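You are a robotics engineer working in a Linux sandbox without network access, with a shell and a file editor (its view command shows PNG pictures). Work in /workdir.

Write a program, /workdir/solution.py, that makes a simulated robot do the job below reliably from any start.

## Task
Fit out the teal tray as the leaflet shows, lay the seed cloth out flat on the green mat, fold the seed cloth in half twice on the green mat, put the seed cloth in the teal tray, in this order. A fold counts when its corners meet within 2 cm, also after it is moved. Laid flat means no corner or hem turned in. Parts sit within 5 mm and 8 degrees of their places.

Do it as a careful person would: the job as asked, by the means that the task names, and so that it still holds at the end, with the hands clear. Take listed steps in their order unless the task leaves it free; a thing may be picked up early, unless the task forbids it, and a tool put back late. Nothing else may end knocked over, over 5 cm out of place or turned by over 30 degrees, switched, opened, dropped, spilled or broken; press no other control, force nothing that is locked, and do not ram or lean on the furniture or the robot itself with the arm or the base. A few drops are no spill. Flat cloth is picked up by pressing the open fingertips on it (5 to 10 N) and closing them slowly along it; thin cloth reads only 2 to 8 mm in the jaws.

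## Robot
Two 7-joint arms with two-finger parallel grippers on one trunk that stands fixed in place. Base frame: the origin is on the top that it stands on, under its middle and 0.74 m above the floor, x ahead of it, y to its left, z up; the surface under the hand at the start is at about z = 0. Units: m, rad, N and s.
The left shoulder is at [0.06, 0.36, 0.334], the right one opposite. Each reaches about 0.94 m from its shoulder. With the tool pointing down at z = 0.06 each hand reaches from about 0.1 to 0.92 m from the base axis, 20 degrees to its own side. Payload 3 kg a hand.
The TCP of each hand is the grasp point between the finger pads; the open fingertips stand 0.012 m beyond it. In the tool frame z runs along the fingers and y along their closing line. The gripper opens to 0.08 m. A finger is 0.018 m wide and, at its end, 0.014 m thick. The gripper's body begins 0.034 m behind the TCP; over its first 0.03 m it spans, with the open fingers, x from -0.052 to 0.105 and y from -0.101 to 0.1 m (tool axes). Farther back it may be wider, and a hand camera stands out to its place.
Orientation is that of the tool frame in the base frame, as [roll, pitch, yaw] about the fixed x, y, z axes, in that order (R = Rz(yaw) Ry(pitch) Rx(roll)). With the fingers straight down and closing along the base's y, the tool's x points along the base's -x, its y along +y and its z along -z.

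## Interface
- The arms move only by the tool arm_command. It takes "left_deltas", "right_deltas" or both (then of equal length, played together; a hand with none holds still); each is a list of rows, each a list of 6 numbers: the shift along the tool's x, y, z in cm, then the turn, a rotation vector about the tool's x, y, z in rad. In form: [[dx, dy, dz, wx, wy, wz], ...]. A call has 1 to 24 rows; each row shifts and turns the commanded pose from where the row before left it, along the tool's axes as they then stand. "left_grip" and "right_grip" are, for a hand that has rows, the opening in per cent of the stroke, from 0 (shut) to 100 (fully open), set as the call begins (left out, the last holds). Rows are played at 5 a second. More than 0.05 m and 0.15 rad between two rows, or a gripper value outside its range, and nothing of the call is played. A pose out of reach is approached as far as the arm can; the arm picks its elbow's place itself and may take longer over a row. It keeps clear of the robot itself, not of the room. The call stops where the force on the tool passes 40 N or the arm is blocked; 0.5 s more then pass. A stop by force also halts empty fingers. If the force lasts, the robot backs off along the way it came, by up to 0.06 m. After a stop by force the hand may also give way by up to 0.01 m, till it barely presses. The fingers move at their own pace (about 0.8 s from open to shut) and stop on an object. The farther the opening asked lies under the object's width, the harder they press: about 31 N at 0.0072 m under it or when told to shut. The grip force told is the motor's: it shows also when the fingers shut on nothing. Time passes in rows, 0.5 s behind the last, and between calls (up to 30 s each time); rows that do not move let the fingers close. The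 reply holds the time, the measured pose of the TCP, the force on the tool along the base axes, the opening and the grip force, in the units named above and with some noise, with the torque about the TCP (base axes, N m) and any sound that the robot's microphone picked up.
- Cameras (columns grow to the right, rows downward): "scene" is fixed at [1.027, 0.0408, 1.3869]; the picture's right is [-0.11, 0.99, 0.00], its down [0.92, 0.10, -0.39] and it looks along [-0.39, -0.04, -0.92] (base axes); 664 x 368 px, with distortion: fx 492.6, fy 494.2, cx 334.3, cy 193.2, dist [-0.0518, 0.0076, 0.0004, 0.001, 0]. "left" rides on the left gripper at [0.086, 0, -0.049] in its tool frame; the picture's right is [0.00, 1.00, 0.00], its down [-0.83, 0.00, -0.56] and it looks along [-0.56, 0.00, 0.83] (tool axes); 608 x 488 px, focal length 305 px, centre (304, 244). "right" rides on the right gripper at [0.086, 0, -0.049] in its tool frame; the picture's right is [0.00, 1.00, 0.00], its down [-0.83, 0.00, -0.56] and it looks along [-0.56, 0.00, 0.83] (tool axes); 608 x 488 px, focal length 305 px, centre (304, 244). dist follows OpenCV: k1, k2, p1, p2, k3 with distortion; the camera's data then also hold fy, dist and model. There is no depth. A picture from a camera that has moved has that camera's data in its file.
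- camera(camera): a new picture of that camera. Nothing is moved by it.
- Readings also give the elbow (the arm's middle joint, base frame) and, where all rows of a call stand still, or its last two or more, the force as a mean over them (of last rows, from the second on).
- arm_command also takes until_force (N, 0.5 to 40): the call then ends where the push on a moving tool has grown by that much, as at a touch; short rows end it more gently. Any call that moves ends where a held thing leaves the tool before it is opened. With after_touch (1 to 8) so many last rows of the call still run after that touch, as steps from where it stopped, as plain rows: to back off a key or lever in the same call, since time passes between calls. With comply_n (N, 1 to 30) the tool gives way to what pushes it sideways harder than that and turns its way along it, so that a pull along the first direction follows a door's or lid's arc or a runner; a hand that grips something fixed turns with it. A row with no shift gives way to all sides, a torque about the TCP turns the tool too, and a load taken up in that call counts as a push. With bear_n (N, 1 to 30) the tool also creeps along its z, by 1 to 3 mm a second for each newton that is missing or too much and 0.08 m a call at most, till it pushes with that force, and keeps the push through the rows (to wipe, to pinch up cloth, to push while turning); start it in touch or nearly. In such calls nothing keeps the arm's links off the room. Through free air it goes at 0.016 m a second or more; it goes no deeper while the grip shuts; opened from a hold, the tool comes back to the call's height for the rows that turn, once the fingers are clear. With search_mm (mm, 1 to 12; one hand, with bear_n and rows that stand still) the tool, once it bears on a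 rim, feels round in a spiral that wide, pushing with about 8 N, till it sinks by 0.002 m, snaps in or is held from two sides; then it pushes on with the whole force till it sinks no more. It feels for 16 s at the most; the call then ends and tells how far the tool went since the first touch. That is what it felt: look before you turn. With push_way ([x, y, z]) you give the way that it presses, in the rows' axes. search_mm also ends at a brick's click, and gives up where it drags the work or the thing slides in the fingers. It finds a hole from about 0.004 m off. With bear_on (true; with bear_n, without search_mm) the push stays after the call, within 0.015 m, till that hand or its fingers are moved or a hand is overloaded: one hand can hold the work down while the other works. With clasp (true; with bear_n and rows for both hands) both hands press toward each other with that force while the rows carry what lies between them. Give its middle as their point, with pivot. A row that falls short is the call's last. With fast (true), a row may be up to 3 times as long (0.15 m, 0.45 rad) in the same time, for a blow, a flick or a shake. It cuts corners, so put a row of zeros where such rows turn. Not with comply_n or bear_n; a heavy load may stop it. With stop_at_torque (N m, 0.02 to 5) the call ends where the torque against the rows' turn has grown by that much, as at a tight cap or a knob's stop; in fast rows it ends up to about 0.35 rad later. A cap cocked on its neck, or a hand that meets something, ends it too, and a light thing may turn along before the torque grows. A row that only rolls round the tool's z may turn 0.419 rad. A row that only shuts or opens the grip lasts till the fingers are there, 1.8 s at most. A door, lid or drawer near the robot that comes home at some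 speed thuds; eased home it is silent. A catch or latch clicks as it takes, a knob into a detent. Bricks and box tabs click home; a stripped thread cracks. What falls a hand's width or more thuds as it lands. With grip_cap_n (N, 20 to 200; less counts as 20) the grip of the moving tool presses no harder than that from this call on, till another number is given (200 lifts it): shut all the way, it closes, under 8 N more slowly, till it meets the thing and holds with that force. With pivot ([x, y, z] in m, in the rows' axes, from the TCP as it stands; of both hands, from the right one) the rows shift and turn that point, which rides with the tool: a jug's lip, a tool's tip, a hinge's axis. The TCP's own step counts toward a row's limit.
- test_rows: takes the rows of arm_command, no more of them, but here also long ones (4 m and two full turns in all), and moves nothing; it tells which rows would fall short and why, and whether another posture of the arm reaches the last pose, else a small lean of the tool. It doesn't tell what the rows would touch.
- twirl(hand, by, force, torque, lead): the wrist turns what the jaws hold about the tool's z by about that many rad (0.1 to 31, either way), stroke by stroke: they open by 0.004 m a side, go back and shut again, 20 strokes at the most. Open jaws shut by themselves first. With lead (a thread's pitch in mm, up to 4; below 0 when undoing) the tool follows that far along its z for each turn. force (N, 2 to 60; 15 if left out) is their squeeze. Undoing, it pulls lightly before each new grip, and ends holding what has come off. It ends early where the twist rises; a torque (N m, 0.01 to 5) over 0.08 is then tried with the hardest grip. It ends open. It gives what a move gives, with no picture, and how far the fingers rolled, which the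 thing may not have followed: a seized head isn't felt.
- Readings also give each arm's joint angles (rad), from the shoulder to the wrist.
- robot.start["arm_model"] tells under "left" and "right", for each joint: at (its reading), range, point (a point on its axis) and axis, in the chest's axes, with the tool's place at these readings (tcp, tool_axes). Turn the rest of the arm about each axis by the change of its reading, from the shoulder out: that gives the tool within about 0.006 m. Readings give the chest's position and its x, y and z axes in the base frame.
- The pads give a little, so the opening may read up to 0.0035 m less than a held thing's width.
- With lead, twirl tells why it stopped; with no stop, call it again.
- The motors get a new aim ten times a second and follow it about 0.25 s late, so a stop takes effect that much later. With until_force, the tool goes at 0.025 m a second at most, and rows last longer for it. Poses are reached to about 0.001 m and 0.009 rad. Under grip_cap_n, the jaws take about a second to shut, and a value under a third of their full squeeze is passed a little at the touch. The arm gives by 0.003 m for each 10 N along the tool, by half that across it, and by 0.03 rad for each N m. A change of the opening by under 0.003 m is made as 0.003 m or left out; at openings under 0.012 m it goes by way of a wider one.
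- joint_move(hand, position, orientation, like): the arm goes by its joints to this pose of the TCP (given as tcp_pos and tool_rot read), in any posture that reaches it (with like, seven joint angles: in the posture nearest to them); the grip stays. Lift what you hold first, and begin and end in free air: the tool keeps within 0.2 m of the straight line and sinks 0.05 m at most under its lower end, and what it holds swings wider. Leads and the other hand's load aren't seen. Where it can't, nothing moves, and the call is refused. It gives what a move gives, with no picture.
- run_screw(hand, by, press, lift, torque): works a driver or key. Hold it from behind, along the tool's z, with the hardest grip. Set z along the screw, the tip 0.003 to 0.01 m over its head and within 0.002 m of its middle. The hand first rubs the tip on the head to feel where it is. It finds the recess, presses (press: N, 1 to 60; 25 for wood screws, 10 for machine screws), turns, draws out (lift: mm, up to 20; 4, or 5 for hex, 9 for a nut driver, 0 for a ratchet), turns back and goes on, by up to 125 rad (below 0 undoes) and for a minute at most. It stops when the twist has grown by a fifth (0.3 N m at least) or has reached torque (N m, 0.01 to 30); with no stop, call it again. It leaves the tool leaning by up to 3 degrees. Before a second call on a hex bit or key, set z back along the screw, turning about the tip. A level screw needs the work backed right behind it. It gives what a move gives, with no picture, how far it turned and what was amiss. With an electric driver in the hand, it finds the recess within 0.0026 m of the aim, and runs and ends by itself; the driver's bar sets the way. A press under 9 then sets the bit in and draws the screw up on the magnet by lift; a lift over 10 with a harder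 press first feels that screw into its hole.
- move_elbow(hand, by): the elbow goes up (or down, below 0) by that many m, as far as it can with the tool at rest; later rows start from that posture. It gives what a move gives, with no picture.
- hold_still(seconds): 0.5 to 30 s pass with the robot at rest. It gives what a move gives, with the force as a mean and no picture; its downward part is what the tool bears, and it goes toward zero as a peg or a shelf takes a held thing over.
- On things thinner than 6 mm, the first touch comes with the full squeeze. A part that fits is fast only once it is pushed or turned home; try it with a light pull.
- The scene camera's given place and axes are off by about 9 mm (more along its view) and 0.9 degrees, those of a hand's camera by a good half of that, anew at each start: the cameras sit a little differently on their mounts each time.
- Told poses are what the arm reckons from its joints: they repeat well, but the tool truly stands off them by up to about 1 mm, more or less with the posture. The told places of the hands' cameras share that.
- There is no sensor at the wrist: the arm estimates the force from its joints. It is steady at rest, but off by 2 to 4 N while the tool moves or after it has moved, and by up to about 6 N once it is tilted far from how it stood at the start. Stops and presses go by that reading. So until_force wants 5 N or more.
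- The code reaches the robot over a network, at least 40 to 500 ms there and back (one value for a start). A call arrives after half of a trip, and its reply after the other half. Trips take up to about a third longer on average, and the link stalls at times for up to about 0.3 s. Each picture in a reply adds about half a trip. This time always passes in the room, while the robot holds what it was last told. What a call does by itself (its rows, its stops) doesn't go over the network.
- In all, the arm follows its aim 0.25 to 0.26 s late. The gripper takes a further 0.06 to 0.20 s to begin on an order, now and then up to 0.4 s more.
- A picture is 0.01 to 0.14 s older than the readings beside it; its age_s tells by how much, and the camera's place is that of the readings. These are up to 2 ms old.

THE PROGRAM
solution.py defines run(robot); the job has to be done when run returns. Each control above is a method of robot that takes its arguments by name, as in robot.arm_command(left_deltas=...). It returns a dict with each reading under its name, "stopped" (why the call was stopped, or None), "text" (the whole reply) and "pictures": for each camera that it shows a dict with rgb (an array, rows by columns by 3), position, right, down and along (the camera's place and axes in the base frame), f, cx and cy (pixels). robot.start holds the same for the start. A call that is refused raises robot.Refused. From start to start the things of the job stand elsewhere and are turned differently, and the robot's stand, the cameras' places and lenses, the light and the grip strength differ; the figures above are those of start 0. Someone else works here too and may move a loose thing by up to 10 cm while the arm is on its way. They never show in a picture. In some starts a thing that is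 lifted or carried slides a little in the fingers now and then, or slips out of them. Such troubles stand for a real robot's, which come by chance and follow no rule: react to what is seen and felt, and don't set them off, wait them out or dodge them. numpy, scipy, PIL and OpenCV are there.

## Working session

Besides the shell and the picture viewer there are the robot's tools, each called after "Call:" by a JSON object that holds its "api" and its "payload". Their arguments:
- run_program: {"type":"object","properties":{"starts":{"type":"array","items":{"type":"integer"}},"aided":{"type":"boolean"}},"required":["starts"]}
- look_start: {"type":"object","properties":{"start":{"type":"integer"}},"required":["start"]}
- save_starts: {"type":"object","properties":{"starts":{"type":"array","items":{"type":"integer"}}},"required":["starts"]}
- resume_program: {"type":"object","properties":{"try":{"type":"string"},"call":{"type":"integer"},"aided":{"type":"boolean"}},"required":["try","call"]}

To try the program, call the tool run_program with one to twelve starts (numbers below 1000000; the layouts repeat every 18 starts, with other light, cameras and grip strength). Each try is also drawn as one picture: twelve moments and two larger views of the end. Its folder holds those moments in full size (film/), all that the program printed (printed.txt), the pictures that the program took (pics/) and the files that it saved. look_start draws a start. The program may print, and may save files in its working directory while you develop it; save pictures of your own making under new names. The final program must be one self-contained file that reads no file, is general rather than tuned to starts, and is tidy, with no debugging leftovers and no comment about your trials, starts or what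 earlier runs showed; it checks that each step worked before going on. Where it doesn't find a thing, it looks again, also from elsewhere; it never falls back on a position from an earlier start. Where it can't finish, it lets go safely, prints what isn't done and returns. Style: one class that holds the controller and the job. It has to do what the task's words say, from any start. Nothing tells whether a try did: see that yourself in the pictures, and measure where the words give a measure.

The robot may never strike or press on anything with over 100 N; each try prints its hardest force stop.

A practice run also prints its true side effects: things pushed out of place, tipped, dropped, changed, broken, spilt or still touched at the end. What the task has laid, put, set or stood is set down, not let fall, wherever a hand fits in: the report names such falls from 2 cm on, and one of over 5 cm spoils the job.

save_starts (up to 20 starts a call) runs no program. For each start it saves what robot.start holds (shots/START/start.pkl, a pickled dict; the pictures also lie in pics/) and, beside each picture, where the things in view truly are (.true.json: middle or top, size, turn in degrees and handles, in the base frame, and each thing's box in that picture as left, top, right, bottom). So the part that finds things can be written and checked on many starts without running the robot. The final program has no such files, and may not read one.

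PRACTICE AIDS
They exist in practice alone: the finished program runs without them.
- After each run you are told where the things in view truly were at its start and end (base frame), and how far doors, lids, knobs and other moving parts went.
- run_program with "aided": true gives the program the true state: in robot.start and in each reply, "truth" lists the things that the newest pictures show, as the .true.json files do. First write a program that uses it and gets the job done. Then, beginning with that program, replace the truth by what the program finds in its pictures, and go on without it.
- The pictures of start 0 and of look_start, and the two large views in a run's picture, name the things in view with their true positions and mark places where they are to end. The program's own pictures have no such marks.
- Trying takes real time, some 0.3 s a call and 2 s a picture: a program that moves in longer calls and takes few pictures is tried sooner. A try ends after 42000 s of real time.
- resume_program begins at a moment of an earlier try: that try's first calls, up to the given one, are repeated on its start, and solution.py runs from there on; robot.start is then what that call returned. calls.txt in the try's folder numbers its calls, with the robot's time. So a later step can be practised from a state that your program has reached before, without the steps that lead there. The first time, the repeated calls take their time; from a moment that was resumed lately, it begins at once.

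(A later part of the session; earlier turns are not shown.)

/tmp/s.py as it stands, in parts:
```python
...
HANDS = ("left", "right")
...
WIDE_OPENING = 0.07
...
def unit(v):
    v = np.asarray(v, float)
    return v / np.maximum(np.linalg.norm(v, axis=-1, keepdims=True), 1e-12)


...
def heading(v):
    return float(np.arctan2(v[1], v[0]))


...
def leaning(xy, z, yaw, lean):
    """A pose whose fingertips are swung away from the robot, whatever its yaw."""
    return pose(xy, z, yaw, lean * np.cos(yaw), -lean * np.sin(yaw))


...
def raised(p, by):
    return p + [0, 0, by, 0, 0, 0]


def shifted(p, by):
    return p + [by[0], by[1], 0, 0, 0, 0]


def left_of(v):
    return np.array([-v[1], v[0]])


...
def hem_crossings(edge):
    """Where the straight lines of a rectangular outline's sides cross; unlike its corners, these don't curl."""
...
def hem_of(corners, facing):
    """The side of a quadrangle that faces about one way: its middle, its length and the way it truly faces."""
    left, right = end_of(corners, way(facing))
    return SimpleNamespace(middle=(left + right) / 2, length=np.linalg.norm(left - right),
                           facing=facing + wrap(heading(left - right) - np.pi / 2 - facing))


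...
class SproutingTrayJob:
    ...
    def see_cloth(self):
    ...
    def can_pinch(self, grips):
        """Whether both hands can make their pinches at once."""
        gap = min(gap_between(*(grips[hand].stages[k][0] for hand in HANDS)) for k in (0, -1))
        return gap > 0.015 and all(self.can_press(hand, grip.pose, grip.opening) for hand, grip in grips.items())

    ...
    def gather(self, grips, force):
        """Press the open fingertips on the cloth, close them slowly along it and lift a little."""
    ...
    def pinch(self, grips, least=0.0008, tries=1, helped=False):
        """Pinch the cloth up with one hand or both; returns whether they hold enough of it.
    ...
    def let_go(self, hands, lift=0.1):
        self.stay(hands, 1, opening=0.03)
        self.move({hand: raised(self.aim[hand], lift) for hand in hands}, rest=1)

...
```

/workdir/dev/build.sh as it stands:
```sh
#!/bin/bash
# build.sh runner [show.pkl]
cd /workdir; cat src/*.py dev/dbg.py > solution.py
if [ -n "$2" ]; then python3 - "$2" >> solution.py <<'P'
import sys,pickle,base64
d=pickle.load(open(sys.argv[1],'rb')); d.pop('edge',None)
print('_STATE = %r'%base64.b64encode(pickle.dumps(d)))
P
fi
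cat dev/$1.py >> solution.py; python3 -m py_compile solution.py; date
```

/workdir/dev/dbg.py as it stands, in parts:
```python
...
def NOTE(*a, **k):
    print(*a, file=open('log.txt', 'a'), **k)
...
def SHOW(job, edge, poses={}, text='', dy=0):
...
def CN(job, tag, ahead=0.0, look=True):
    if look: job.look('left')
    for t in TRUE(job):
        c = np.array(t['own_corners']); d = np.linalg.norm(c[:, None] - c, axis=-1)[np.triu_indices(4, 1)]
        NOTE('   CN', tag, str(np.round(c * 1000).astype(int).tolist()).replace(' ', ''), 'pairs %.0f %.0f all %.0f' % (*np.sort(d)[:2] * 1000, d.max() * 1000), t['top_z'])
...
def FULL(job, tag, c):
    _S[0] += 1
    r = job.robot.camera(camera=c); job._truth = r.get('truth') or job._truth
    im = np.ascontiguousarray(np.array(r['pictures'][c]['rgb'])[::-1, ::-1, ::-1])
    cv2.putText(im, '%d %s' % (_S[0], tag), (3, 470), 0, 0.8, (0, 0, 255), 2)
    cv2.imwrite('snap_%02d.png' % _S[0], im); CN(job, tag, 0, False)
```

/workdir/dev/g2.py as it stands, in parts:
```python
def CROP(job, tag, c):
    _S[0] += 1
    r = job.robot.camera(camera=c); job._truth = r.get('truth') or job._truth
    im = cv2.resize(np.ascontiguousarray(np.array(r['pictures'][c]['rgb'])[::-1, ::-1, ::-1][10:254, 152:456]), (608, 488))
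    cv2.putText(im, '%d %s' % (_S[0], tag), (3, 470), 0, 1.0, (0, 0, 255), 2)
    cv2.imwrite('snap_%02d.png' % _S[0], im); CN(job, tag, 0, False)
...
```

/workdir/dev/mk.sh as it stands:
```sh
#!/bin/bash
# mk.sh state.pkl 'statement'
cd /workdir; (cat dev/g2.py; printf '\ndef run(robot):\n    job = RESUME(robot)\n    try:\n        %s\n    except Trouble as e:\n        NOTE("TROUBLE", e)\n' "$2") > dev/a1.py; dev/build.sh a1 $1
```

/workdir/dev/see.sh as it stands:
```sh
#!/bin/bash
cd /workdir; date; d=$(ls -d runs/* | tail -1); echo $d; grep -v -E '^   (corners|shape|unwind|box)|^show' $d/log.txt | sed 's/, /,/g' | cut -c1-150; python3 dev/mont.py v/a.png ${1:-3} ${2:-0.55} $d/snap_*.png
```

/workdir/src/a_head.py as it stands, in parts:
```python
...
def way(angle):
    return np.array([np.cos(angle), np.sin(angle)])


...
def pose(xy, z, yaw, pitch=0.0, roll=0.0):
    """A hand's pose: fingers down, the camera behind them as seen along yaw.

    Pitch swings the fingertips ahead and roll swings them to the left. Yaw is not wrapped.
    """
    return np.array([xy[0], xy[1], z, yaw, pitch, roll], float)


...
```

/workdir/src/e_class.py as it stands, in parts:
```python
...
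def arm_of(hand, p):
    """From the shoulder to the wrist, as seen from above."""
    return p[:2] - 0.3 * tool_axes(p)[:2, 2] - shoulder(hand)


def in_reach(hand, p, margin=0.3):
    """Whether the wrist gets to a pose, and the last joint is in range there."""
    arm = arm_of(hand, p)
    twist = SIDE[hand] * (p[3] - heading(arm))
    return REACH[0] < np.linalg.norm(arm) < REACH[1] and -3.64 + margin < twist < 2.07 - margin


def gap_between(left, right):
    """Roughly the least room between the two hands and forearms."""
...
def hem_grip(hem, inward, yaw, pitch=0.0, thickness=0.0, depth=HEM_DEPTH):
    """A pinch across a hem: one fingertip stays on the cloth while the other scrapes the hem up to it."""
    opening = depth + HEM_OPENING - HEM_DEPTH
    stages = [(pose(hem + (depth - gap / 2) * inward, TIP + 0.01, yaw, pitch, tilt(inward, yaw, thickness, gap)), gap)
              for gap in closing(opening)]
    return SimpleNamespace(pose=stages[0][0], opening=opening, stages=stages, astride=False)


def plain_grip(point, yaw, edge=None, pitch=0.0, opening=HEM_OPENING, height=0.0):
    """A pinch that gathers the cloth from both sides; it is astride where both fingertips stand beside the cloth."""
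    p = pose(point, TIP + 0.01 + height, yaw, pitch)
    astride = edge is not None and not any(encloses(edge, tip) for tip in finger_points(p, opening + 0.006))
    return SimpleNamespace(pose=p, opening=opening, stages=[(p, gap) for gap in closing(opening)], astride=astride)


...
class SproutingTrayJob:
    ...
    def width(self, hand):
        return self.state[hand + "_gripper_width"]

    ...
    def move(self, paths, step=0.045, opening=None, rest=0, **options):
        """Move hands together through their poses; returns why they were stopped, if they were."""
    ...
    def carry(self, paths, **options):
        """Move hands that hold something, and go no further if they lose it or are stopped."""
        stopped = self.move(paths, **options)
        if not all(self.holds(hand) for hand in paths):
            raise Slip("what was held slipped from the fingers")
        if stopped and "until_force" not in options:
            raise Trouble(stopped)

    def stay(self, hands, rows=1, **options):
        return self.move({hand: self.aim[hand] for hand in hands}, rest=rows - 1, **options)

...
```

View /workdir/v/a.png

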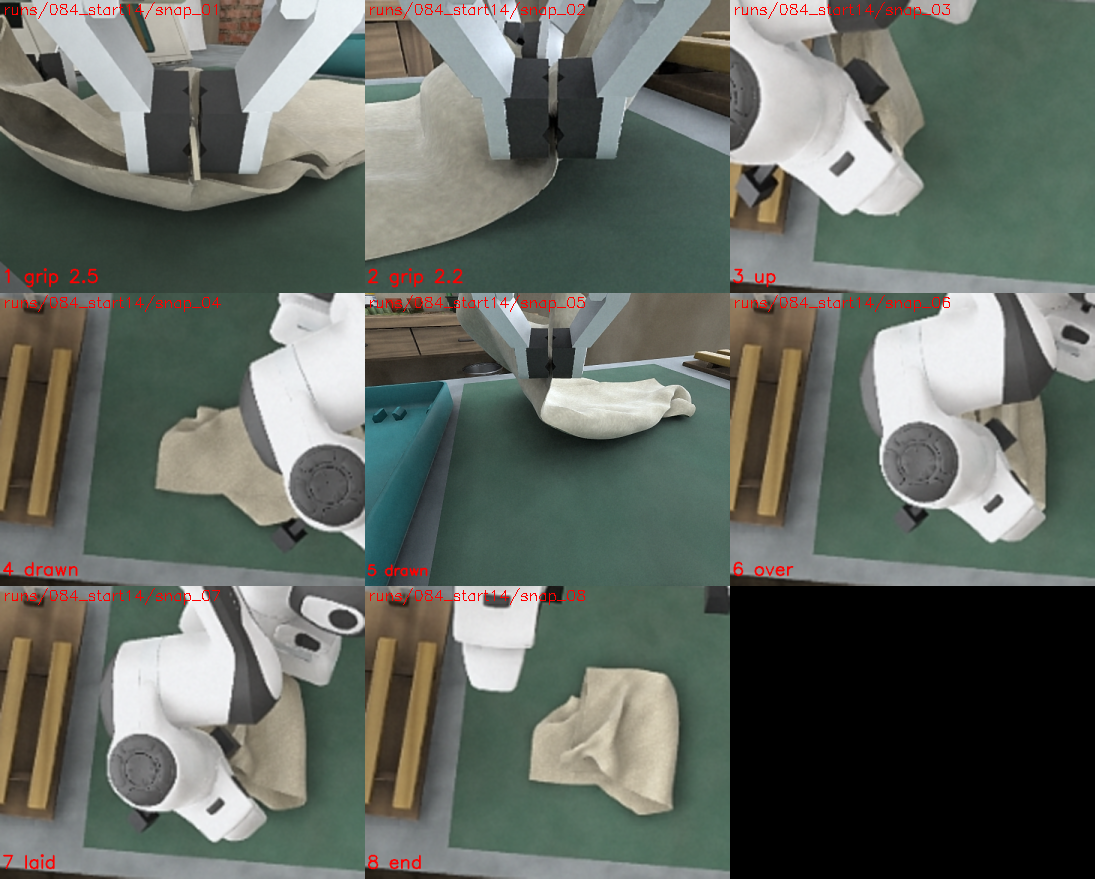

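```bash
cd /workdir && ls dev/old; grep -n -E "^def |hem_grip|astride" dev/fold2.py dev/flap.py dev/stow.py dev/a2.py | cut -c1-210; for r in $(ls -d runs/0[3-7]* | awk -F_ '!s[$1]++'); do f=$r/solution.py; [ -f $f ] && echo $r $(sed -n '/^def run/,$p' $f | tail -4 | tr -d '\n' | tr -s ' ' | cut -c1-110); done; ls runs/084_start14
```

```text
e1.py
e2.py
e3.py
e4.py
fold2_arch.py
g2_gather.py
src_041
src_050
src_051
src_052
src_054
src_061
src_074
src_075
stow_s2.py
x1.py
x2.py
x3.py
x4.py
x5.py
x6.py
x7.py
x8.py
x9.py
y1.py
z1.py
z2.py
z3.py
z4.py
z5.py
z6.py
z_lib.py
dev/fold2.py:2:def fold_again(job, edge, rear='left', H=0.045, OPEN=0.07, INSET=0.025, snaps=True):
dev/fold2.py:13:    grip = SimpleNamespace(pose=p, opening=OPEN, stages=[(p, g) for g in closing(OPEN)], astride=False)
dev/flap.py:2:def fold_again(job, edge, hand, side, aside=0.01, top_roll=1.2, end=(30, 0.8), snaps=True):
dev/flap.py:16:    grip = hem_grip(start[:2], -way(near.facing), start[3], thickness=0.0016)
dev/stow.py:2:def CROP(job, tag, c):
dev/stow.py:8:def SCENE(job, tag, dy=0.15):
dev/stow.py:15:def turn_stack(job, edge, by, to, hand='left'):
dev/stow.py:24:def stow(job, inset=0.02, opening=0.07, snaps=True):
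dev/stow.py:34:    if snaps: CROP(job, 'astride', hand)
dev/a2.py:2:def CROP(job, tag, c):
dev/a2.py:8:def trial(job, hand, hem, facing, thickness, force, depth=HEM_DEPTH, opening=HEM_OPENING):
dev/a2.py:9:    g = hem_grip(hem, -way(facing), facing - SIDE[hand] * np.pi / 2, depth, opening, thickness)
dev/a2.py:20:def run(robot):
runs/030_start0 except Trouble as e: print(e); NOTE('TROUBLE', e) job.travel('left', camera_pose(job.tray[:2] + [0.13, 0], 0.
runs/031_start0 except Trouble as e: print(e); NOTE('TROUBLE', e) job.travel('left', camera_pose(job.tray[:2] + [0.13, 0], 0.
runs/032_start0 print(e); NOTE('TROUBLE', e) job.travel('left', camera_pose(job.tray[:2] + [0.13, 0], 0.3, -2.9, -0.1)); job.
runs/033_start0 print(e); NOTE('TROUBLE', e) job.travel('left', camera_pose(job.tray[:2] + [0.13, 0], 0.3, -2.9, -0.1)); job.
runs/034_start1 print(e); NOTE('TROUBLE', e) job.travel('left', camera_pose(job.tray[:2] + [0.13, 0], 0.3, -2.9, -0.1)); job.
runs/035_start10 job.move({h: [Q(-0.16, 0.16), Q(-0.145, 0.13), Q(-0.04, 0.04), Q(0, 0.01)]}, step=0.02); SNAP(job, 'laid', ['
runs/036_start10 job.move({h: [Q(-0.22, 0.22), Q(-0.2, 0.18), Q(-0.04, 0.04), Q(0, 0.004)]}, step=0.02); SNAP(job, 'laid', ['l
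runs/037_start10 job.move({h: pose(s[:2] - 0.1 __pycache__ dev pics runs shots solution.py src start0 v inward, 0.02, yaw)}, step=0.015); SNAP(job, 'laid', ['left', 'scene']); C(job
runs/038_start10 job.move({h: pose(s[:2] - 0.1 __pycache__ dev pics runs shots solution.py src start0 v inward, 0.02, yaw)}, step=0.015); SNAP(job, 'laid', ['left', 'scene']); C(job
runs/039_start10 job.move({h: T(0.052, 0.008)}, step=0.008, opening=W, rest=1); C(job, 'open') job.move({h: raised(job.aim[h],
runs/040_start10 job.move({h: T(0.055, 0.026)}, step=0.008, opening=W, rest=1); C(job, 'open') job.move({h: raised(job.aim[h],
runs/041_start0 job.move({'left': camera_pose(job.tray[:2] + [0, 0.12], 0.3, -np.pi / 2)}, opening=STROKE) CN(job, 'END', np.
runs/042_start10
runs/043_start10 job.fold(edge, np.pi / 2, {'left': 0.01}, 2, None) SHOW(job, job.see_cloth()) except Trouble as e: NOTE('TROU
runs/044_start0 job.move({'left': camera_pose(job.tray[:2] + [0, 0.12], 0.3, -np.pi / 2)}, opening=STROKE) CN(job, 'END', np.
runs/045_start2 stops.append(job.move({'left': shifted(job.aim['left'], 0.022 __pycache__ dev pics runs shots solution.py src start0 v tool_axes(p)[:2, 1])}, step=0.0112, rest=2, o
runs/046_start3 job.pinch({'left': plain_grip((sp.middle + op.middle) / 2, sp.facing, 0.05)}, 12); CN(job, 'pinched2'); SNAP(
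runs/047_start3 job.let_go([h]) edge = job.see_cloth(); SHOW(job, edge); CN(job, 'FOLDED', 0, False) except Trouble as e: NOT
runs/048_start3 job.let_go([h]) edge = job.see_cloth(); SHOW(job, edge); CN(job, 'FOLDED', 0, False) except Trouble as e: NOT
runs/049_start3 job.move({h: shifted(job.aim[h], [0, 0.15 __pycache__ dev pics runs shots solution.py src start0 v SIDE[h]]) for h in HANDS}) edge = job.see_cloth(); SHOW(job, edge
runs/050_start3 job.move({h: shifted(job.aim[h], [0, 0.15 __pycache__ dev pics runs shots solution.py src start0 v SIDE[h]]) for h in HANDS}) edge = job.see_cloth(); SHOW(job, edge
runs/051_start0 job.move({'left': camera_pose(job.tray[:2] + [0, 0.12], 0.3, -np.pi / 2)}, opening=STROKE) CN(job, 'END', np.
runs/052_start0 job.move({'left': camera_pose(job.tray[:2] + [0, 0.12], 0.3, -np.pi / 2)}, opening=STROKE) CN(job, 'END', np.
runs/053_start1 for v in views: v.rgb = v.rgb.astype(np.float16) pickle.dump(dict(views=[vars(v) for v in views], edge=edge,
runs/054_start0 trial(job, hand, P + (near @ out).max() __pycache__ dev pics runs shots solution.py src start0 v out, -out, hem.facing - SIDE[hand] __pycache__ dev pics runs shots solution.py src start0 v np.pi / 2, (k + n) % 6) edge =
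runs/055_start0 for v in views: v.rgb = v.rgb.astype(np.float16) pickle.dump(dict(views=[vars(v) for v in views], edge=edge,
runs/056_start9 job.carry({'left': pose(R, z, t, p)}, step=0.015, rest=2) SNAP(job, 'z%.2f p%.2f' % (z, p), ['right', 'left']
runs/057_start9 job.move({'right': pose(m + [0.05, -0.15], 0.08, np.pi / 2, 0.4)}); FULL(job, 'free', 'right') edge = job.see
runs/058_start9 edge = job.see_cloth(); SHOW(job, edge); FULL(job, 'FOLDED', 'left') job.move({'left': job.rest_pose('left'),
runs/059_start9 edge = job.see_cloth(); SHOW(job, edge); FULL(job, 'FOLDED', 'left') job.move({'left': job.rest_pose('left'),
runs/060_start9 edge = job.see_cloth(); SHOW(job, edge); FULL(job, 'FOLDED', 'left') job.move({'left': job.rest_pose('left'),
runs/061_start9 c = hem_crossings(job.see_cloth()) for hand, t, f in (('left', 0.0016, 8), ('right', 0.003, 12)): h = hem_of(
runs/062_start9 edge = job.see_cloth(); SHOW(job, edge); SCENE(job, 'FOLDED') stow(job) except Trouble as e: NOTE('TROUBLE',
runs/063_start9 edge = job.see_cloth(); SHOW(job, edge); SCENE(job, 'FOLDED') job.move({'left': job.rest_pose('left'), 'right
runs/064_start9 edge = job.see_cloth(); SHOW(job, edge); SCENE(job, 'FOLDED') job.move({'left': job.rest_pose('left'), 'right
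runs/065_start9 edge = job.see_cloth(); SHOW(job, edge); SCENE(job, 'FOLDED') job.move({'right': job.rest_pose('right'), 'lef
runs/066_start9 fold_again(job, job.see_cloth(), 'left', -1, end=(35, 0.85)) edge = job.see_cloth(); SHOW(job, edge); CN(job,
runs/067_start9 fold_again(job, job.see_cloth(), 'right', 1, end=[(0.045, 0.085, 0.8), (0.036, 0.06, 0.6), (0.032, 0.045, 0.5
runs/068_start9 fold_again(job, job.see_cloth(), 'right') edge = job.see_cloth(); SHOW(job, edge); CN(job, 'FOLDED', 0, False
runs/069_start9 job.carry({rear: pose(R, 0.045, t, 0.3)}, step=0.015, rest=1) job.move({front: [pose(op.middle + [0.05, 0.15]
runs/070_start9 for by in ((0, -0.006), (0, -0.008), (0, 0.008), (0.006, 0), (-0.006, 0)): nudge(job, 'right', Rr + [-0.025,
runs/071_start9 edge = job.see_cloth(); SHOW(job, edge); SCENE(job, 'FOLDED') job.move({'left': job.rest_pose('left'), 'right
runs/072_start9 fold_again(job, job.see_cloth(), 'left', snaps=False) stow(job) except Trouble as e: NOTE('TROUBLE', e)
runs/073_start9 try: stow(job) except Trouble as e: NOTE('TROUBLE', e)
runs/074_start9 try: stow(job) except Trouble as e: NOTE('TROUBLE', e)
runs/075_start9 edge = job.see_cloth(); CN(job, 'FOLDED', 0, False); is_folded(edge, 2) job.stow(max(hem_crossings(edge), key
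runs/076_start4 job.carry(line(0.1, 0.28), step=0.02, rest=5); S('level') for a in (0.3, 0.6, 0.9): for t in (a, 0.0, -a, 0.0
runs/077_start0 try: _hc(self) except Trouble as e: NOTE('TROUBLE (1st)', e) NOTE('AGAIN'); self.unfold(); CN(self, 'UNFOLDED
runs/078_start14 try: trial(job) except Trouble as e: NOTE("TROUBLE", e)
runs/079_start14 try: trial(job, FREE=0.05) except Trouble as e: NOTE("TROUBLE", e)
calls.txt
film
film.png
log.txt
pics
printed.txt
show_01.pkl
show_01.png
snap_01.png
snap_02.png
snap_03.png
snap_04.png
snap_05.png
snap_06.png
snap_07.png
snap_08.png
solution.py
```

```bash
cd /workdir && cat > dev/t_r.py <<'E'
exec(open('src/a_head.py').read())
for yc in (-0.095, 0.005, 0.055):
  for dy in (0, -0.025):
    for pr, ar, pl, al in ((0, 0.785, 0.33, 0.3), (0.1, 0.785, 0.33, 0.3), (0, 0.785, 0.33, 0.0), (0, 0.785, 0.25, 0.4), (0, 0.6, 0.33, 0.0), (0.0, 0.785, 0.33, 0.6)):
        fl = np.array([0.615, yc + dy + 0.157]); rl = np.array([0.457, yc + dy + 0.157])
        r = pose(fl + 0.02 * way(np.pi + ar), 0.016, np.pi + ar, pr); l = pose(rl + [0.011, -0.04], 0.016, al, pl)
        print(yc, dy, (pr, ar, pl, al), 'gap %.0f' % (1000 * gap_between(l, r)), 'reach %.3f %.3f' % (np.linalg.norm(arm_of('left', l)), np.linalg.norm(arm_of('right', r))), in_reach('right', r))
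E
python3 dev/t_r.py
```

```text
Traceback (most recent call last):
  File "/workdir/dev/t_r.py", line 7, in <module>
    print(yc, dy, (pr, ar, pl, al), 'gap %.0f' % (1000 * gap_between(l, r)), 'reach %.3f %.3f' % (np.linalg.norm(arm_of('left', l)), np.linalg.norm(arm_of('right', r))), in_reach('right', r))
                                                         ^^^^^^^^^^^
NameError: name 'gap_between' is not defined
```

```bash
cd /workdir && sed -i "1s/.*/import glob; exec(''.join(open(f).read() for f in sorted(glob.glob('src\/*.py'))))/" dev/t_r.py && python3 dev/t_r.py | grep -v '^-0.095 -0.025\|^0.005 0 '
```

```text
-0.095 0 (0, 0.785, 0.33, 0.3) gap -1 reach 0.484 0.677 True
-0.095 0 (0.1, 0.785, 0.33, 0.3) gap -1 reach 0.484 0.707 True
-0.095 0 (0, 0.785, 0.33, 0.0) gap 14 reach 0.459 0.677 True
-0.095 0 (0, 0.785, 0.25, 0.4) gap -22 reach 0.500 0.677 True
-0.095 0 (0, 0.6, 0.33, 0.0) gap 16 reach 0.459 0.677 True
-0.095 0 (0.0, 0.785, 0.33, 0.6) gap -21 reach 0.512 0.677 True
0.005 -0.025 (0, 0.785, 0.33, 0.3) gap 8 reach 0.429 0.725 True
0.005 -0.025 (0.1, 0.785, 0.33, 0.3) gap 7 reach 0.429 0.755 True
0.005 -0.025 (0, 0.785, 0.33, 0.0) gap 14 reach 0.407 0.725 True
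0.005 -0.025 (0, 0.785, 0.25, 0.4) gap -13 reach 0.448 0.725 True
0.005 -0.025 (0, 0.6, 0.33, 0.0) gap 22 reach 0.407 0.725 True
0.005 -0.025 (0.0, 0.785, 0.33, 0.6) gap -16 reach 0.457 0.725 True
0.055 0 (0, 0.785, 0.33, 0.3) gap 17 reach 0.382 0.777 True
0.055 0 (0.1, 0.785, 0.33, 0.3) gap 17 reach 0.382 0.807 False
0.055 0 (0, 0.785, 0.33, 0.0) gap 14 reach 0.363 0.777 True
0.055 0 (0, 0.785, 0.25, 0.4) gap -4 reach 0.403 0.777 True
0.055 0 (0, 0.6, 0.33, 0.0) gap 22 reach 0.363 0.777 True
0.055 0 (0.0, 0.785, 0.33, 0.6) gap -9 reach 0.408 0.777 True
0.055 -0.025 (0, 0.785, 0.33, 0.3) gap 14 reach 0.397 0.759 True
0.055 -0.025 (0.1, 0.785, 0.33, 0.3) gap 13 reach 0.397 0.789 True
0.055 -0.025 (0, 0.785, 0.33, 0.0) gap 14 reach 0.377 0.759 True
0.055 -0.025 (0, 0.785, 0.25, 0.4) gap -7 reach 0.417 0.759 True
0.055 -0.025 (0, 0.6, 0.33, 0.0) gap 22 reach 0.377 0.760 True
0.055 -0.025 (0.0, 0.785, 0.33, 0.6) gap -12 reach 0.423 0.759 True
```

```bash
cd /workdir && cat >> dev/g2.py <<'E'
def flap2(job, edge=None, snaps=True, DEPTH=0.024, END=0.65, ZR=0.026, IN=0.018):
    shot = (lambda t, c: FULL(job, t, c)) if snaps else (lambda t, c: CN(job, t))
    edge = job.see_cloth() if edge is None else edge
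    CN(job, 'HALF', 0, False)
    c = hem_crossings(edge)
    fr, rr, rl, fl = (c[np.argmax(c @ way(a * np.pi / 4))] for a in (-1, -3, 3, 1))
    s = unit(rl - rr + fl - fr); t = heading(s) - np.pi / 2; n = way(t)
    right = plain_grip(fr + IN * way(t + 0.75 * np.pi), t + 0.75 * np.pi, edge, pitch=0.3, opening=WIDE_OPENING, height=0.002)
    left = hem_grip(rr + 0.011 * n, s, t, 0.33, 0.0016, DEPTH)
    grips = {'left': left, 'right': right}
    NOTE('can', job.can_pinch(grips), gap_between(left.pose, right.pose), right.astride, t)
    if not job.pinch(grips, tries=2): NOTE('MISSED'); return
    if snaps: CROP(job, 'grip %.1f' % (1000 * job.width('left')), 'left')
    start = {h: job.aim[h].copy() for h in HANDS}
    end = {'right': pose(fl + IN * way(t + np.pi + END), ZR, t + np.pi + END, 0.1), 'left': pose(rl + 0.011 * n - DEPTH * s, ZR + 0.006, t, 0.38)}
    def arc(*angles):
        return {h: [raised(start[h] + (1 - np.cos(a)) / 2 * (end[h] - start[h]), 0.115 * np.sin(a)) for a in np.radians(angles)] for h in HANDS}
    job.carry(arc(20, 45, 70, 90, 110, 130), step=0.02, rest=1); shot('over', 'left')
    job.carry(arc(150, 165, 180), step=0.012, rest=1)
    if snaps: CROP(job, 'laid', 'right'); CROP(job, 'laid', 'left')
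    job.stay(HANDS, 2, opening=0.03)
    job.move({h: raised(job.aim[h], 0.035) for h in HANDS}, step=0.012, rest=1)
    if snaps: FULL(job, 'free', 'right'); FULL(job, 'free', 'left')
    edge = job.see_cloth(); CN(job, 'FOLDED', 0, False); SHOW(job, edge, {}, 'done')
E
dev/mk.sh runs/077_start14/show_10.pkl 'flap2(job)'; sed -i 's#\$d/snap_\*.png#$(ls $d/snap_*.png $d/show_*.png 2>/dev/null)#' dev/see.sh; cat dev/mont.py
```

```text
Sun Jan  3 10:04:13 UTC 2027
import sys,cv2,numpy as np
out=sys.argv[1]; cols=int(sys.argv[2]); sc=float(sys.argv[3])
ims=[]
for f in sys.argv[4:]:
    i=cv2.imread(f)
    i=cv2.resize(i,None,fx=sc,fy=sc,interpolation=cv2.INTER_CUBIC if sc>1 else cv2.INTER_AREA)
    cv2.putText(i,'/'.join(f.split('/')[-3:]).replace('/pics','').replace('.png',''),(3,14),0,0.5,(0,0,255),1)
    ims.append(i)
H=max(i.shape[0] for i in ims);W=max(i.shape[1] for i in ims)
rows=(len(ims)+cols-1)//cols
M=np.zeros((rows*H,cols*W,3),np.uint8)
for k,i in enumerate(ims): M[k//cols*H:k//cols*H+i.shape[0],k%cols*W:k%cols*W+i.shape[1]]=i
cv2.imwrite(out,M)
```

Call:
{"api": "resume_program", "payload": {"try": "077_start14", "call": 159, "aided": true}}

```text
start 14: the program ran to its end; ended at 327 s after 38 calls; force stops 0; side effects: none; picture: runs/085_start14/film.png
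truly, at the start (base frame, m): teal tray middle [0.507, 0.321, 0.016], turned 87.0 degrees; bamboo lath middle [0.511, -0.497, 0.011], turned 165.0 degrees; bamboo lath middle [0.546, -0.349, 0.022], turned 88.0 degrees; bamboo lath middle [0.548, -0.295, 0.022], turned 88.0 degrees; bamboo lath middle [0.549, -0.241, 0.022], turned 88.0 degrees; seed cloth middle [0.446, 0.018, 0.025], its own corners [[0.547, 0.01, 0.008], [0.459, 0.01, 0.001], [0.386, 0.028, 0.001], [0.476, -0.001, 0.039]], 16% lying open; green mat top [0.51, 0.005, 0.0], turned 90.0 degrees; teal tray top [0.514, 0.321, 0.016], turned 87.0 degrees; parts board middle [0.517, -0.321, 0.014], turned 88.0 degrees; leaflet middle [0.194, -0.019, 0.133], turned 93.0 degrees
truly, at the end (base frame, m): teal tray middle [0.507, 0.321, 0.016], turned 87.0 degrees; bamboo lath middle [0.511, -0.497, 0.011], turned 165.0 degrees; bamboo lath middle [0.546, -0.349, 0.022], turned 88.0 degrees; bamboo lath middle [0.548, -0.295, 0.022], turned 88.0 degrees; bamboo lath middle [0.549, -0.241, 0.022], turned 88.0 degrees; white seed label middle [0.379, -0.286, 0.049], turned 88.0 degrees; seed cloth middle [0.537, 0.092, 0.009], its own corners [[0.618, 0.163, 0.012], [0.589, 0.085, 0.015], [0.611, 0.155, 0.001], [0.614, 0.148, 0.002]], 24% lying open; green mat top [0.51, 0.005, 0.0], turned 90.0 degrees; teal tray top [0.514, 0.321, 0.016], turned 87.0 degrees; parts board middle [0.517, -0.321, 0.014], turned 88.0 degrees; leaflet middle [0.194, -0.019, 0.133], turned 93.0 degrees
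```

```bash
cd /workdir && dev/see.sh 3 0.6
```

```text
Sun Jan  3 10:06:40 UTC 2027
runs/085_start14
   CN HALF [[613,-153,2],[615,-148,1],[613,168,1],[614,164,2]] pairs 4 5 all 321 0.009
can True 0.02016517871209221 True -0.0009025844291949969
 284.4 lowered   r [ 602 -141   15] F[2 0 1] w70.0 g0 |  rt9
 298.8 pressed   l [ 469 -144   16] F[-3  1  5] w33.8 g0 | r [ 602 -141   16] F[2 1 2] w2.5 g33 |  rt48
 302.7 pinch     l [ 469 -135   16] F[-1 -1  2] w10.4 g0 | r [ 602 -141   16] F[2 1 2] w2.5 g33 | stopped in row 2 (left hand): the held thing left th
 304.2 lifted    l [ 469 -135   31] F[-1  0  0] w2.2 g32 | r [ 602 -141   30] F[ 1  1 -1] w2.5 g34 |  rt67
   CN grip 2.2 [[613,-152,22],[611,-150,19],[610,156,1],[613,150,2]] pairs 4 7 all 309 0.037
   CN over [[616,108,109],[595,55,46],[610,155,1],[613,148,2]] pairs 8 85 all 118 0.128
   CN laid [[613,164,20],[588,87,16],[611,155,1],[614,148,2]] pairs 8 21 all 81 0.041
   CN laid [[613,164,20],[588,87,16],[611,155,1],[614,148,2]] pairs 8 21 all 81 0.041
   CN free [[618,163,12],[589,85,15],[611,155,1],[614,148,2]] pairs 8 15 all 83 0.04
   CN free [[618,163,12],[589,85,15],[611,155,1],[614,148,2]] pairs 8 15 all 83 0.04
   CN FOLDED [[618,163,12],[589,85,15],[611,155,1],[614,148,2]] pairs 8 15 all 83 0.04
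```

View /workdir/v/a.png

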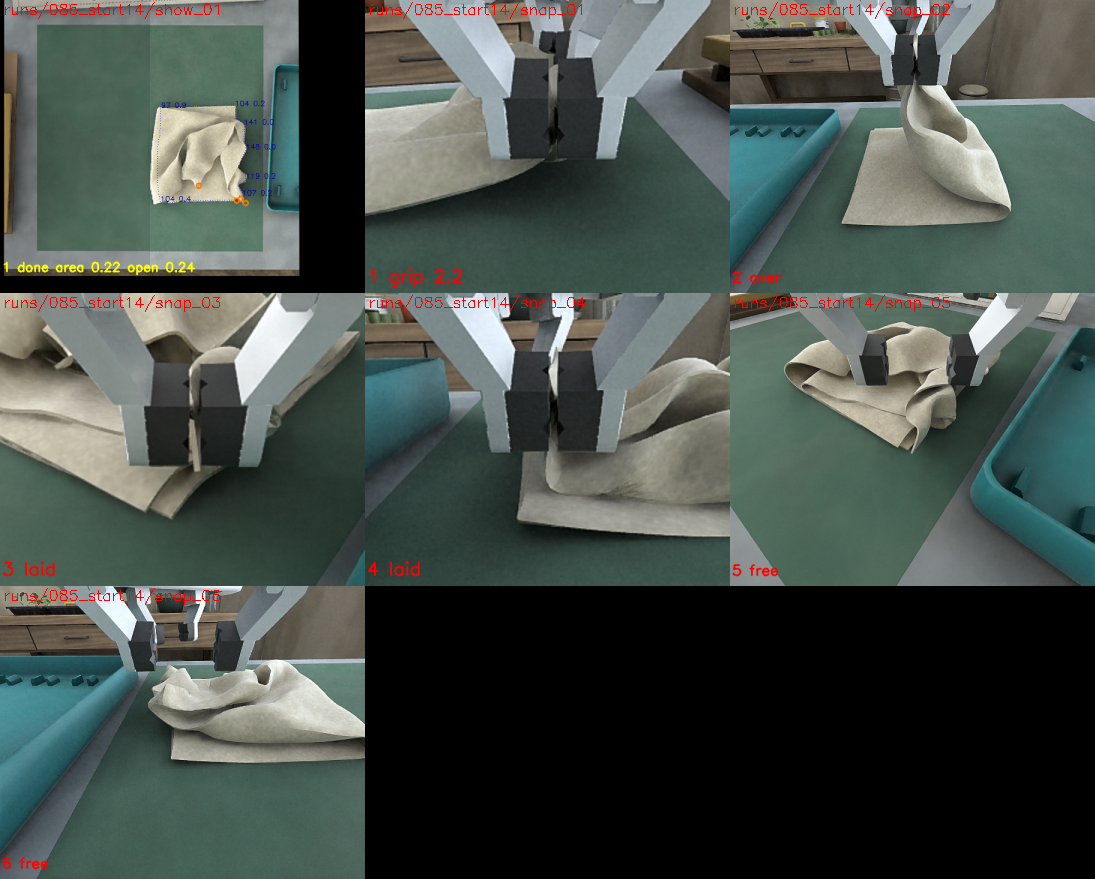

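```bash
cd /workdir && grep CN runs/081_start14/log.txt | cut -c1-130; grep CN runs/083_start14/log.txt | cut -c1-130 | tail -5; grep -h "CN FOLDED" runs/077_start*/log.txt | awk '$8>200' | cut -c1-120
```

```text
   CN HALF [[613,-153,2],[615,-148,1],[613,168,1],[614,164,2]] pairs 4 5 all 321 0.009
   CN grip 6.8 [[613,-150,2],[614,-146,1],[609,128,8],[609,133,29]] pairs 4 22 all 284 0.03
   CN grip 4.9 [[613,-150,2],[614,-146,1],[609,128,8],[609,133,29]] pairs 4 22 all 284 0.03
   CN turned [[636,-74,16],[651,-67,19],[632,-65,288],[632,-63,313]] pairs 17 25 all 297 0.316
   CN drawn [[636,-74,6],[634,-68,13],[401,-65,88],[401,-62,113]] pairs 9 25 all 258 0.115
   CN drawn [[636,-74,6],[634,-68,13],[401,-65,88],[401,-62,113]] pairs 9 25 all 258 0.115
   CN over [[636,-74,6],[634,-68,13],[564,-62,68],[564,-59,93]] pairs 9 25 all 114 0.095
   CN laid [[638,-76,5],[636,-69,13],[604,-63,3],[604,-59,25]] pairs 11 22 all 43 0.027
   CN FOLDED [[638,-75,5],[637,-69,13],[613,-66,5],[630,-61,20]] pairs 10 13 all 27 0.021
   CN drawn [[647,-70,7],[688,79,8],[459,-16,11],[400,-56,93]] pairs 109 155 all 329 0.109
   CN drawn [[647,-70,7],[688,79,8],[459,-16,11],[400,-56,93]] pairs 109 155 all 329 0.109
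   CN over [[595,-65,7],[692,56,8],[519,65,27],[605,22,83]] pairs 111 116 all 174 0.097
   CN laid [[593,-63,7],[697,56,8],[543,70,29],[651,22,13]] pairs 57 103 all 158 0.032
   CN FOLDED [[593,-63,7],[697,56,8],[538,72,23],[660,21,1]] pairs 51 108 all 161 0.032
   CN FOLDED [[613,-148,6],[613,-153,3],[615,164,1],[614,167,2]] pairs 3 6 all 320 0.009
   CN FOLDED [[615,-153,1],[615,163,1],[614,167,9],[612,-142,3]] pairs 9 12 all 320 0.013
   CN FOLDED [[616,215,5],[616,214,3],[615,-104,1],[616,-100,6]] pairs 2 6 all 319 0.011
   CN FOLDED [[614,159,1],[616,155,5],[595,-161,6],[613,-154,2]] pairs 6 20 all 321 0.021
   CN FOLDED [[613,-153,2],[615,-148,1],[613,168,1],[614,164,2]] pairs 4 5 all 321 0.009
   CN FOLDED [[616,-97,10],[614,214,3],[615,212,1],[616,-104,1]] pairs 3 11 all 318 0.01
   CN FOLDED [[614,213,8],[616,-97,2],[615,-104,1],[614,211,6]] pairs 3 7 all 317 0.014
   CN FOLDED [[613,-154,7],[614,-150,1],[614,162,1],[616,159,3]] pairs 4 7 all 316 0.011
   CN FOLDED [[616,-105,3],[616,-99,4],[613,215,3],[613,213,1]] pairs 3 6 all 320 0.022
   CN FOLDED [[615,66,1],[616,66,3],[614,-251,14],[611,-245,10]] pairs 2 8 all 317 0.014
   CN FOLDED [[616,60,8],[614,-252,3],[616,-253,1],[616,63,3]] pairs 3 6 all 316 0.011
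   CN FOLDED [[612,162,7],[611,162,8],[614,-146,7],[614,-149,1]] pairs 1 7 all 311 0.013
   CN FOLDED [[614,-251,2],[615,-245,7],[613,66,4],[614,64,1]] pairs 4 8 all 317 0.011
   CN FOLDED [[614,-150,2],[615,159,3],[614,165,1],[613,-152,1]] pairs 2 6 all 317 0.01
```

```bash
cd /workdir && cat > dev/t_m.py <<'E'
import glob, re, sys, numpy as np
for f in sorted(glob.glob('runs/%s_start*/log.txt' % sys.argv[1])):
    half = None; w = ''
    for l in open(f):
        if 'lifted' in l: w = re.findall(r'w([\d.]+)', l)
        if 'CN pinched' in l: pin = np.array(eval(l.split()[2])); wp = w
        if 'CN FOLDED' in l:
            c = np.array(eval(l.split()[2]))
            if np.ptp(c[:, 1]) > 200: half = c; continue
            o = np.argsort(c[:, 2], kind='stable'); m = c.mean(0)
            print(f.split('/')[1], wp, 'anti', np.round((c[o] - m) @ [0.707, 0.707, 0]), 'diag', np.round((c[o] - m) @ [0.707, -0.707, 0]), 'z', c[o, 2], 'end', ''.join('RL'[int(y > half[:, 1].mean())] for y in half[o, 1]), 'drawn in', np.abs(pin - half)[o, 1])
E
python3 dev/t_m.py 077
```

```text
077_start0 ['3.4', '5.2'] anti [-16.   7.   5.   4.] diag [-6.  1.  2.  2.] z [3 5 7 8] end RRLL drawn in [48 38 38 39]
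077_start1 ['4.2', '9.9'] anti [-8. 21. -4. -9.] diag [ 1.  2. -5.  3.] z [ 2  3  3 13] end LRRL drawn in [39 23 24 40]
077_start11 ['6.3', '6.3'] anti [-1.  1.  1. -1.] diag [-3. -1.  2.  2.] z [ 1  5  8 11] end RRLL drawn in [35 35 37 37]
077_start13 ['3.4', '5.1'] anti [-4. -6. 12. -2.] diag [-4.  0.  4. -0.] z [1 3 4 9] end RRLL drawn in [35 29 26 32]
077_start14 ['5.4', '4.0'] anti [15. -9.  1. -7.] diag [ 3. -4. -0.  1.] z [1 2 7 8] end LRLR drawn in [29 34 35 31]
077_start2 ['3.4', '3.9'] anti [-6. 13. -2. -5.] diag [-5.  1.  2.  2.] z [ 3  3  9 12] end RRLL drawn in [34 27 39 40]
077_start3 ['4.4', '3.9'] anti [-10.  16.   3.  -8.] diag [-2.  3. -1. -1.] z [1 1 6 8] end RLLR drawn in [39 22 30 36]
077_start4 ['3.1', '3.8'] anti [-5. -1.  8. -2.] diag [-6.  4. -1.  4.] z [1 1 2 3] end RLRL drawn in [30 37 23 37]
077_start5 ['3.2', '4.4'] anti [  5.   5.   4. -14.] diag [-1. -2.  4. -1.] z [ 1  3  8 13] end RRLL drawn in [35 35 39 56]
077_start5 ['3.2', '3.6'] anti [-10.   9.  11. -10.] diag [-2.  1. -0.  1.] z [ 1  3  5 10] end RRLL drawn in [32 31 35 35]
077_start6 ['6.5', '6.1'] anti [-1.  0.  0.  1.] diag [-1.  0.  1.  0.] z [ 1 10 13 13] end RRLL drawn in [33 33 36 37]
077_start8 ['3.6', '4.6'] anti [  1.   6.   5. -12.] diag [-2.  2.  4. -4.] z [1 3 4 8] end RRLL drawn in [35 35 39 53]
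```

```bash
cd /workdir && cat >> dev/g2.py <<'E'
def hemridge(job, edge=None, snaps=True, DEPTH=0.034, ROLL=0.9):
    shot = (lambda t, c: FULL(job, t, c)) if snaps else (lambda t, c: CN(job, t))
    edge = job.see_cloth() if edge is None else edge
    CN(job, 'HALF', 0, False)
    spine, hems = (hem_of(hem_crossings(edge), facing).middle for facing in (np.pi, 0.0))
    line = heading(hems - spine)
    left = plain_grip(spine + 0.011 * way(line), line, pitch=0.36)
    right = hem_grip(hems, -way(line), line + np.pi / 2, 0.0, 0.0016, DEPTH)
    if not job.pinch({'right': right}): NOTE('MISSED'); return
    job.carry({'right': pose(job.aim['right'][:2] + 0.003 * way(line), 0.035, line + np.pi / 2, 0.0, 0.45)}, step=0.015, rest=1)
    if snaps: CROP(job, 'grip %.1f' % (1000 * job.width('right')), 'right')
    NOTE('gap', gap_between(left.pose, job.aim['right']), gap_between(raised(left.pose, 0.06), job.aim['right']), gap_between(raised(left.pose, 0.1), job.aim['right']))
    job.move({'left': [raised(shifted(left.pose, [-0.04, 0.1]), 0.2), raised(shifted(left.pose, [-0.04, 0]), 0.1), raised(shifted(left.pose, [-0.02, 0]), 0.025), raised(left.pose, 0.012)]}, opening=left.opening, rest=1)
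    job.gather({'left': left}, 8); shot('pinched', 'right')
    span = np.linalg.norm((job.aim["left"] - job.aim["right"])[:2]) + 0.006
    middle, turn = left.pose[:2] + span / 2 * way(line), line + np.pi / 2
    def both(point, z, yaw, roll, lean=0.0):
        l = leaning(point + span / 2 * left_of(way(yaw)), z, yaw - np.pi / 2, lean) + [0, 0, 0, 0, 0.36, 0]
        r = pose(point - span / 2 * left_of(way(yaw)), z + 0.012, yaw, min(lean, 0.3), roll)
        return {'left': l, 'right': r}
    def through(*stops): return {h: [both(*q)[h] for q in stops] for h in HANDS}
    def ahead(by): return job.mat[:2] + [by, 0.0]
    job.carry(through((middle, 0.1, turn, 0.5), (middle, 0.17, turn, 0.5)), step=0.015, rest=1); shot('up', 'right')
    job.carry(through(*((middle + k * (ahead(0.12) - middle), 0.17, (1 - k) * turn, 0.5 + k * (ROLL - 0.5)) for k in np.linspace(0, 1, 9)[1:])), step=0.02, rest=3)
    shot('turned', 'right'); shot('turned', 'left')
    job.carry(through((ahead(0.25), 0.17, 0.0, ROLL, 0.3), (ahead(0.25), 0.095, 0.0, ROLL, 0.3)), step=0.02, rest=2)
    job.carry(through((ahead(0.2), 0.065, 0.0, 0.7, 0.3), (ahead(0.04), 0.035, 0.0, 0.55, 0.35), (ahead(-0.015), 0.028, 0.0, 0.5, 0.35)), step=0.015)
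    shot('laid', 'right')
    job.let_go(HANDS); shot('free', 'right')
    edge = job.see_cloth(); CN(job, 'FOLDED', 0, False); SHOW(job, edge, {}, 'done')
E
dev/mk.sh runs/077_start14/show_10.pkl 'hemridge(job)'
```

```text
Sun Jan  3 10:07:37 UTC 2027
```

Call:
{"api": "resume_program", "payload": {"try": "077_start14", "call": 159, "aided": true}}

```text
start 14: the program ran to its end; ended at 345 s after 44 calls; force stops 0; side effects: none; picture: runs/086_start14/film.png
truly, at the start (base frame, m): teal tray middle [0.507, 0.321, 0.016], turned 87.0 degrees; bamboo lath middle [0.511, -0.497, 0.011], turned 165.0 degrees; bamboo lath middle [0.546, -0.349, 0.022], turned 88.0 degrees; bamboo lath middle [0.548, -0.295, 0.022], turned 88.0 degrees; bamboo lath middle [0.549, -0.241, 0.022], turned 88.0 degrees; seed cloth middle [0.446, 0.018, 0.025], its own corners [[0.547, 0.01, 0.008], [0.459, 0.01, 0.001], [0.386, 0.028, 0.001], [0.476, -0.001, 0.039]], 16% lying open; green mat top [0.51, 0.005, 0.0], turned 90.0 degrees; teal tray top [0.514, 0.321, 0.016], turned 87.0 degrees; parts board middle [0.517, -0.321, 0.014], turned 88.0 degrees; leaflet middle [0.194, -0.019, 0.133], turned 93.0 degrees
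truly, at the end (base frame, m): teal tray middle [0.507, 0.321, 0.016], turned 87.0 degrees; bamboo lath middle [0.511, -0.497, 0.011], turned 165.0 degrees; bamboo lath middle [0.546, -0.349, 0.022], turned 88.0 degrees; bamboo lath middle [0.548, -0.295, 0.022], turned 88.0 degrees; bamboo lath middle [0.549, -0.241, 0.022], turned 88.0 degrees; white seed label middle [0.379, -0.286, 0.049], turned 88.0 degrees; seed cloth middle [0.548, -0.013, 0.006], its own corners [[0.547, -0.112, 0.001], [0.581, -0.092, 0.003], [0.634, -0.09, 0.001], [0.633, -0.088, 0.003]], 28% lying open; green mat top [0.51, 0.005, 0.0], turned 90.0 degrees; teal tray top [0.514, 0.321, 0.016], turned 87.0 degrees; parts board middle [0.517, -0.321, 0.014], turned 88.0 degrees; leaflet middle [0.194, -0.019, 0.133], turned 93.0 degrees
```

```bash
cd /workdir && dev/see.sh 4 0.5
```

```text
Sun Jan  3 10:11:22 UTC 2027
runs/086_start14
   CN HALF [[613,-153,2],[615,-148,1],[613,168,1],[614,164,2]] pairs 4 5 all 321 0.009
 284.1 pressed   l [460 385 301] F[ 0 -1  0] w79.6 g0 | r [602   6  14] F[ 0 -1  5] w44.1 g0 |  rt11
 291.1 pinch     l [460 385 301] F[ 0 -1  0] w79.6 g0 | r [582   6  14] F[1 1 1] w4.9 g33 | stopped in row 2 (right hand): the held thing left the too
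 292.1 lifted    l [460 385 301] F[ 0 -1  0] w79.6 g0 | r [582   5  29] F[2 1 0] w4.9 g33 |  rt35
   CN grip 4.7 [[618,-142,2],[617,-139,1],[622,154,1],[623,150,2]] pairs 3 4 all 296 0.039
gap 0.014264091365261349 0.01792738465309373 0.0278804047100386
 302.3 pressed   l [472   5  16] F[-1  0  4] w43.6 g0 | r [585   5  35] F[2 1 0] w4.7 g33 |  rt67
 311.5 pinch     l [469   6  16] F[-1  0  7] w5.4 g4 | r [585   5  35] F[2 1 0] w4.7 g33 |  rt99
 312.6 lifted    l [468   7  28] F[0 0 0] w5.4 g4 | r [585   5  35] F[2 1 0] w4.7 g33 |  rt104
   CN pinched [[601,-143,2],[602,-140,1],[608,152,1],[609,149,2]] pairs 3 3 all 295 0.038
   CN up [[637,-20,67],[622,-8,60],[632,20,50],[634,28,53]] pairs 9 20 all 50 0.185
   CN turned [[600,-101,64],[610,-87,58],[625,-90,45],[636,-93,46]] pairs 11 18 all 41 0.185
   CN turned [[601,-100,64],[612,-86,58],[630,-91,45],[636,-93,46]] pairs 6 19 all 40 0.185
   CN laid [[547,-112,1],[580,-92,4],[634,-90,1],[634,-88,3]] pairs 3 39 all 90 0.046
 332.8 SHORT left [ 0.495  0.066  0.128 -1.571  0.36   0.35 ] off 45 [-1.99 -0.45  2.72  2.3   1.91  0.2  -2.69] [0.1741,0.1872,0.5869]  || left hand 
 332.8 SHORT right [ 0.495 -0.057  0.14   0.     0.3    0.5  ] off 34 [-0.04  0.5   0.71  2.14  2.44 -0.1  -1.86] [0.2678,-0.3141,0.5811]  || left han
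   CN free [[547,-112,1],[581,-92,3],[634,-90,1],[633,-88,3]] pairs 3 39 all 90 0.026
 335.4 SHORT left [ 0.51   0.121  0.357 -1.571 -0.05   0.   ] off 123 [-2.18  0.2   2.6   2.68  0.23  0.25 -1.42] [0.0989,0.378,0.6581]  || right hand
 335.4 SHORT right [ 0.51  -0.112  0.357  1.571 -0.05   0.   ] off 127 [-0.82  0.54  1.3   2.05  2.87 -0.57 -2.72] [0.2421,-0.4369,0.594]  || right ha
   CN FOLDED [[547,-112,1],[581,-92,3],[634,-90,1],[633,-88,3]] pairs 3 39 all 90 0.026
```

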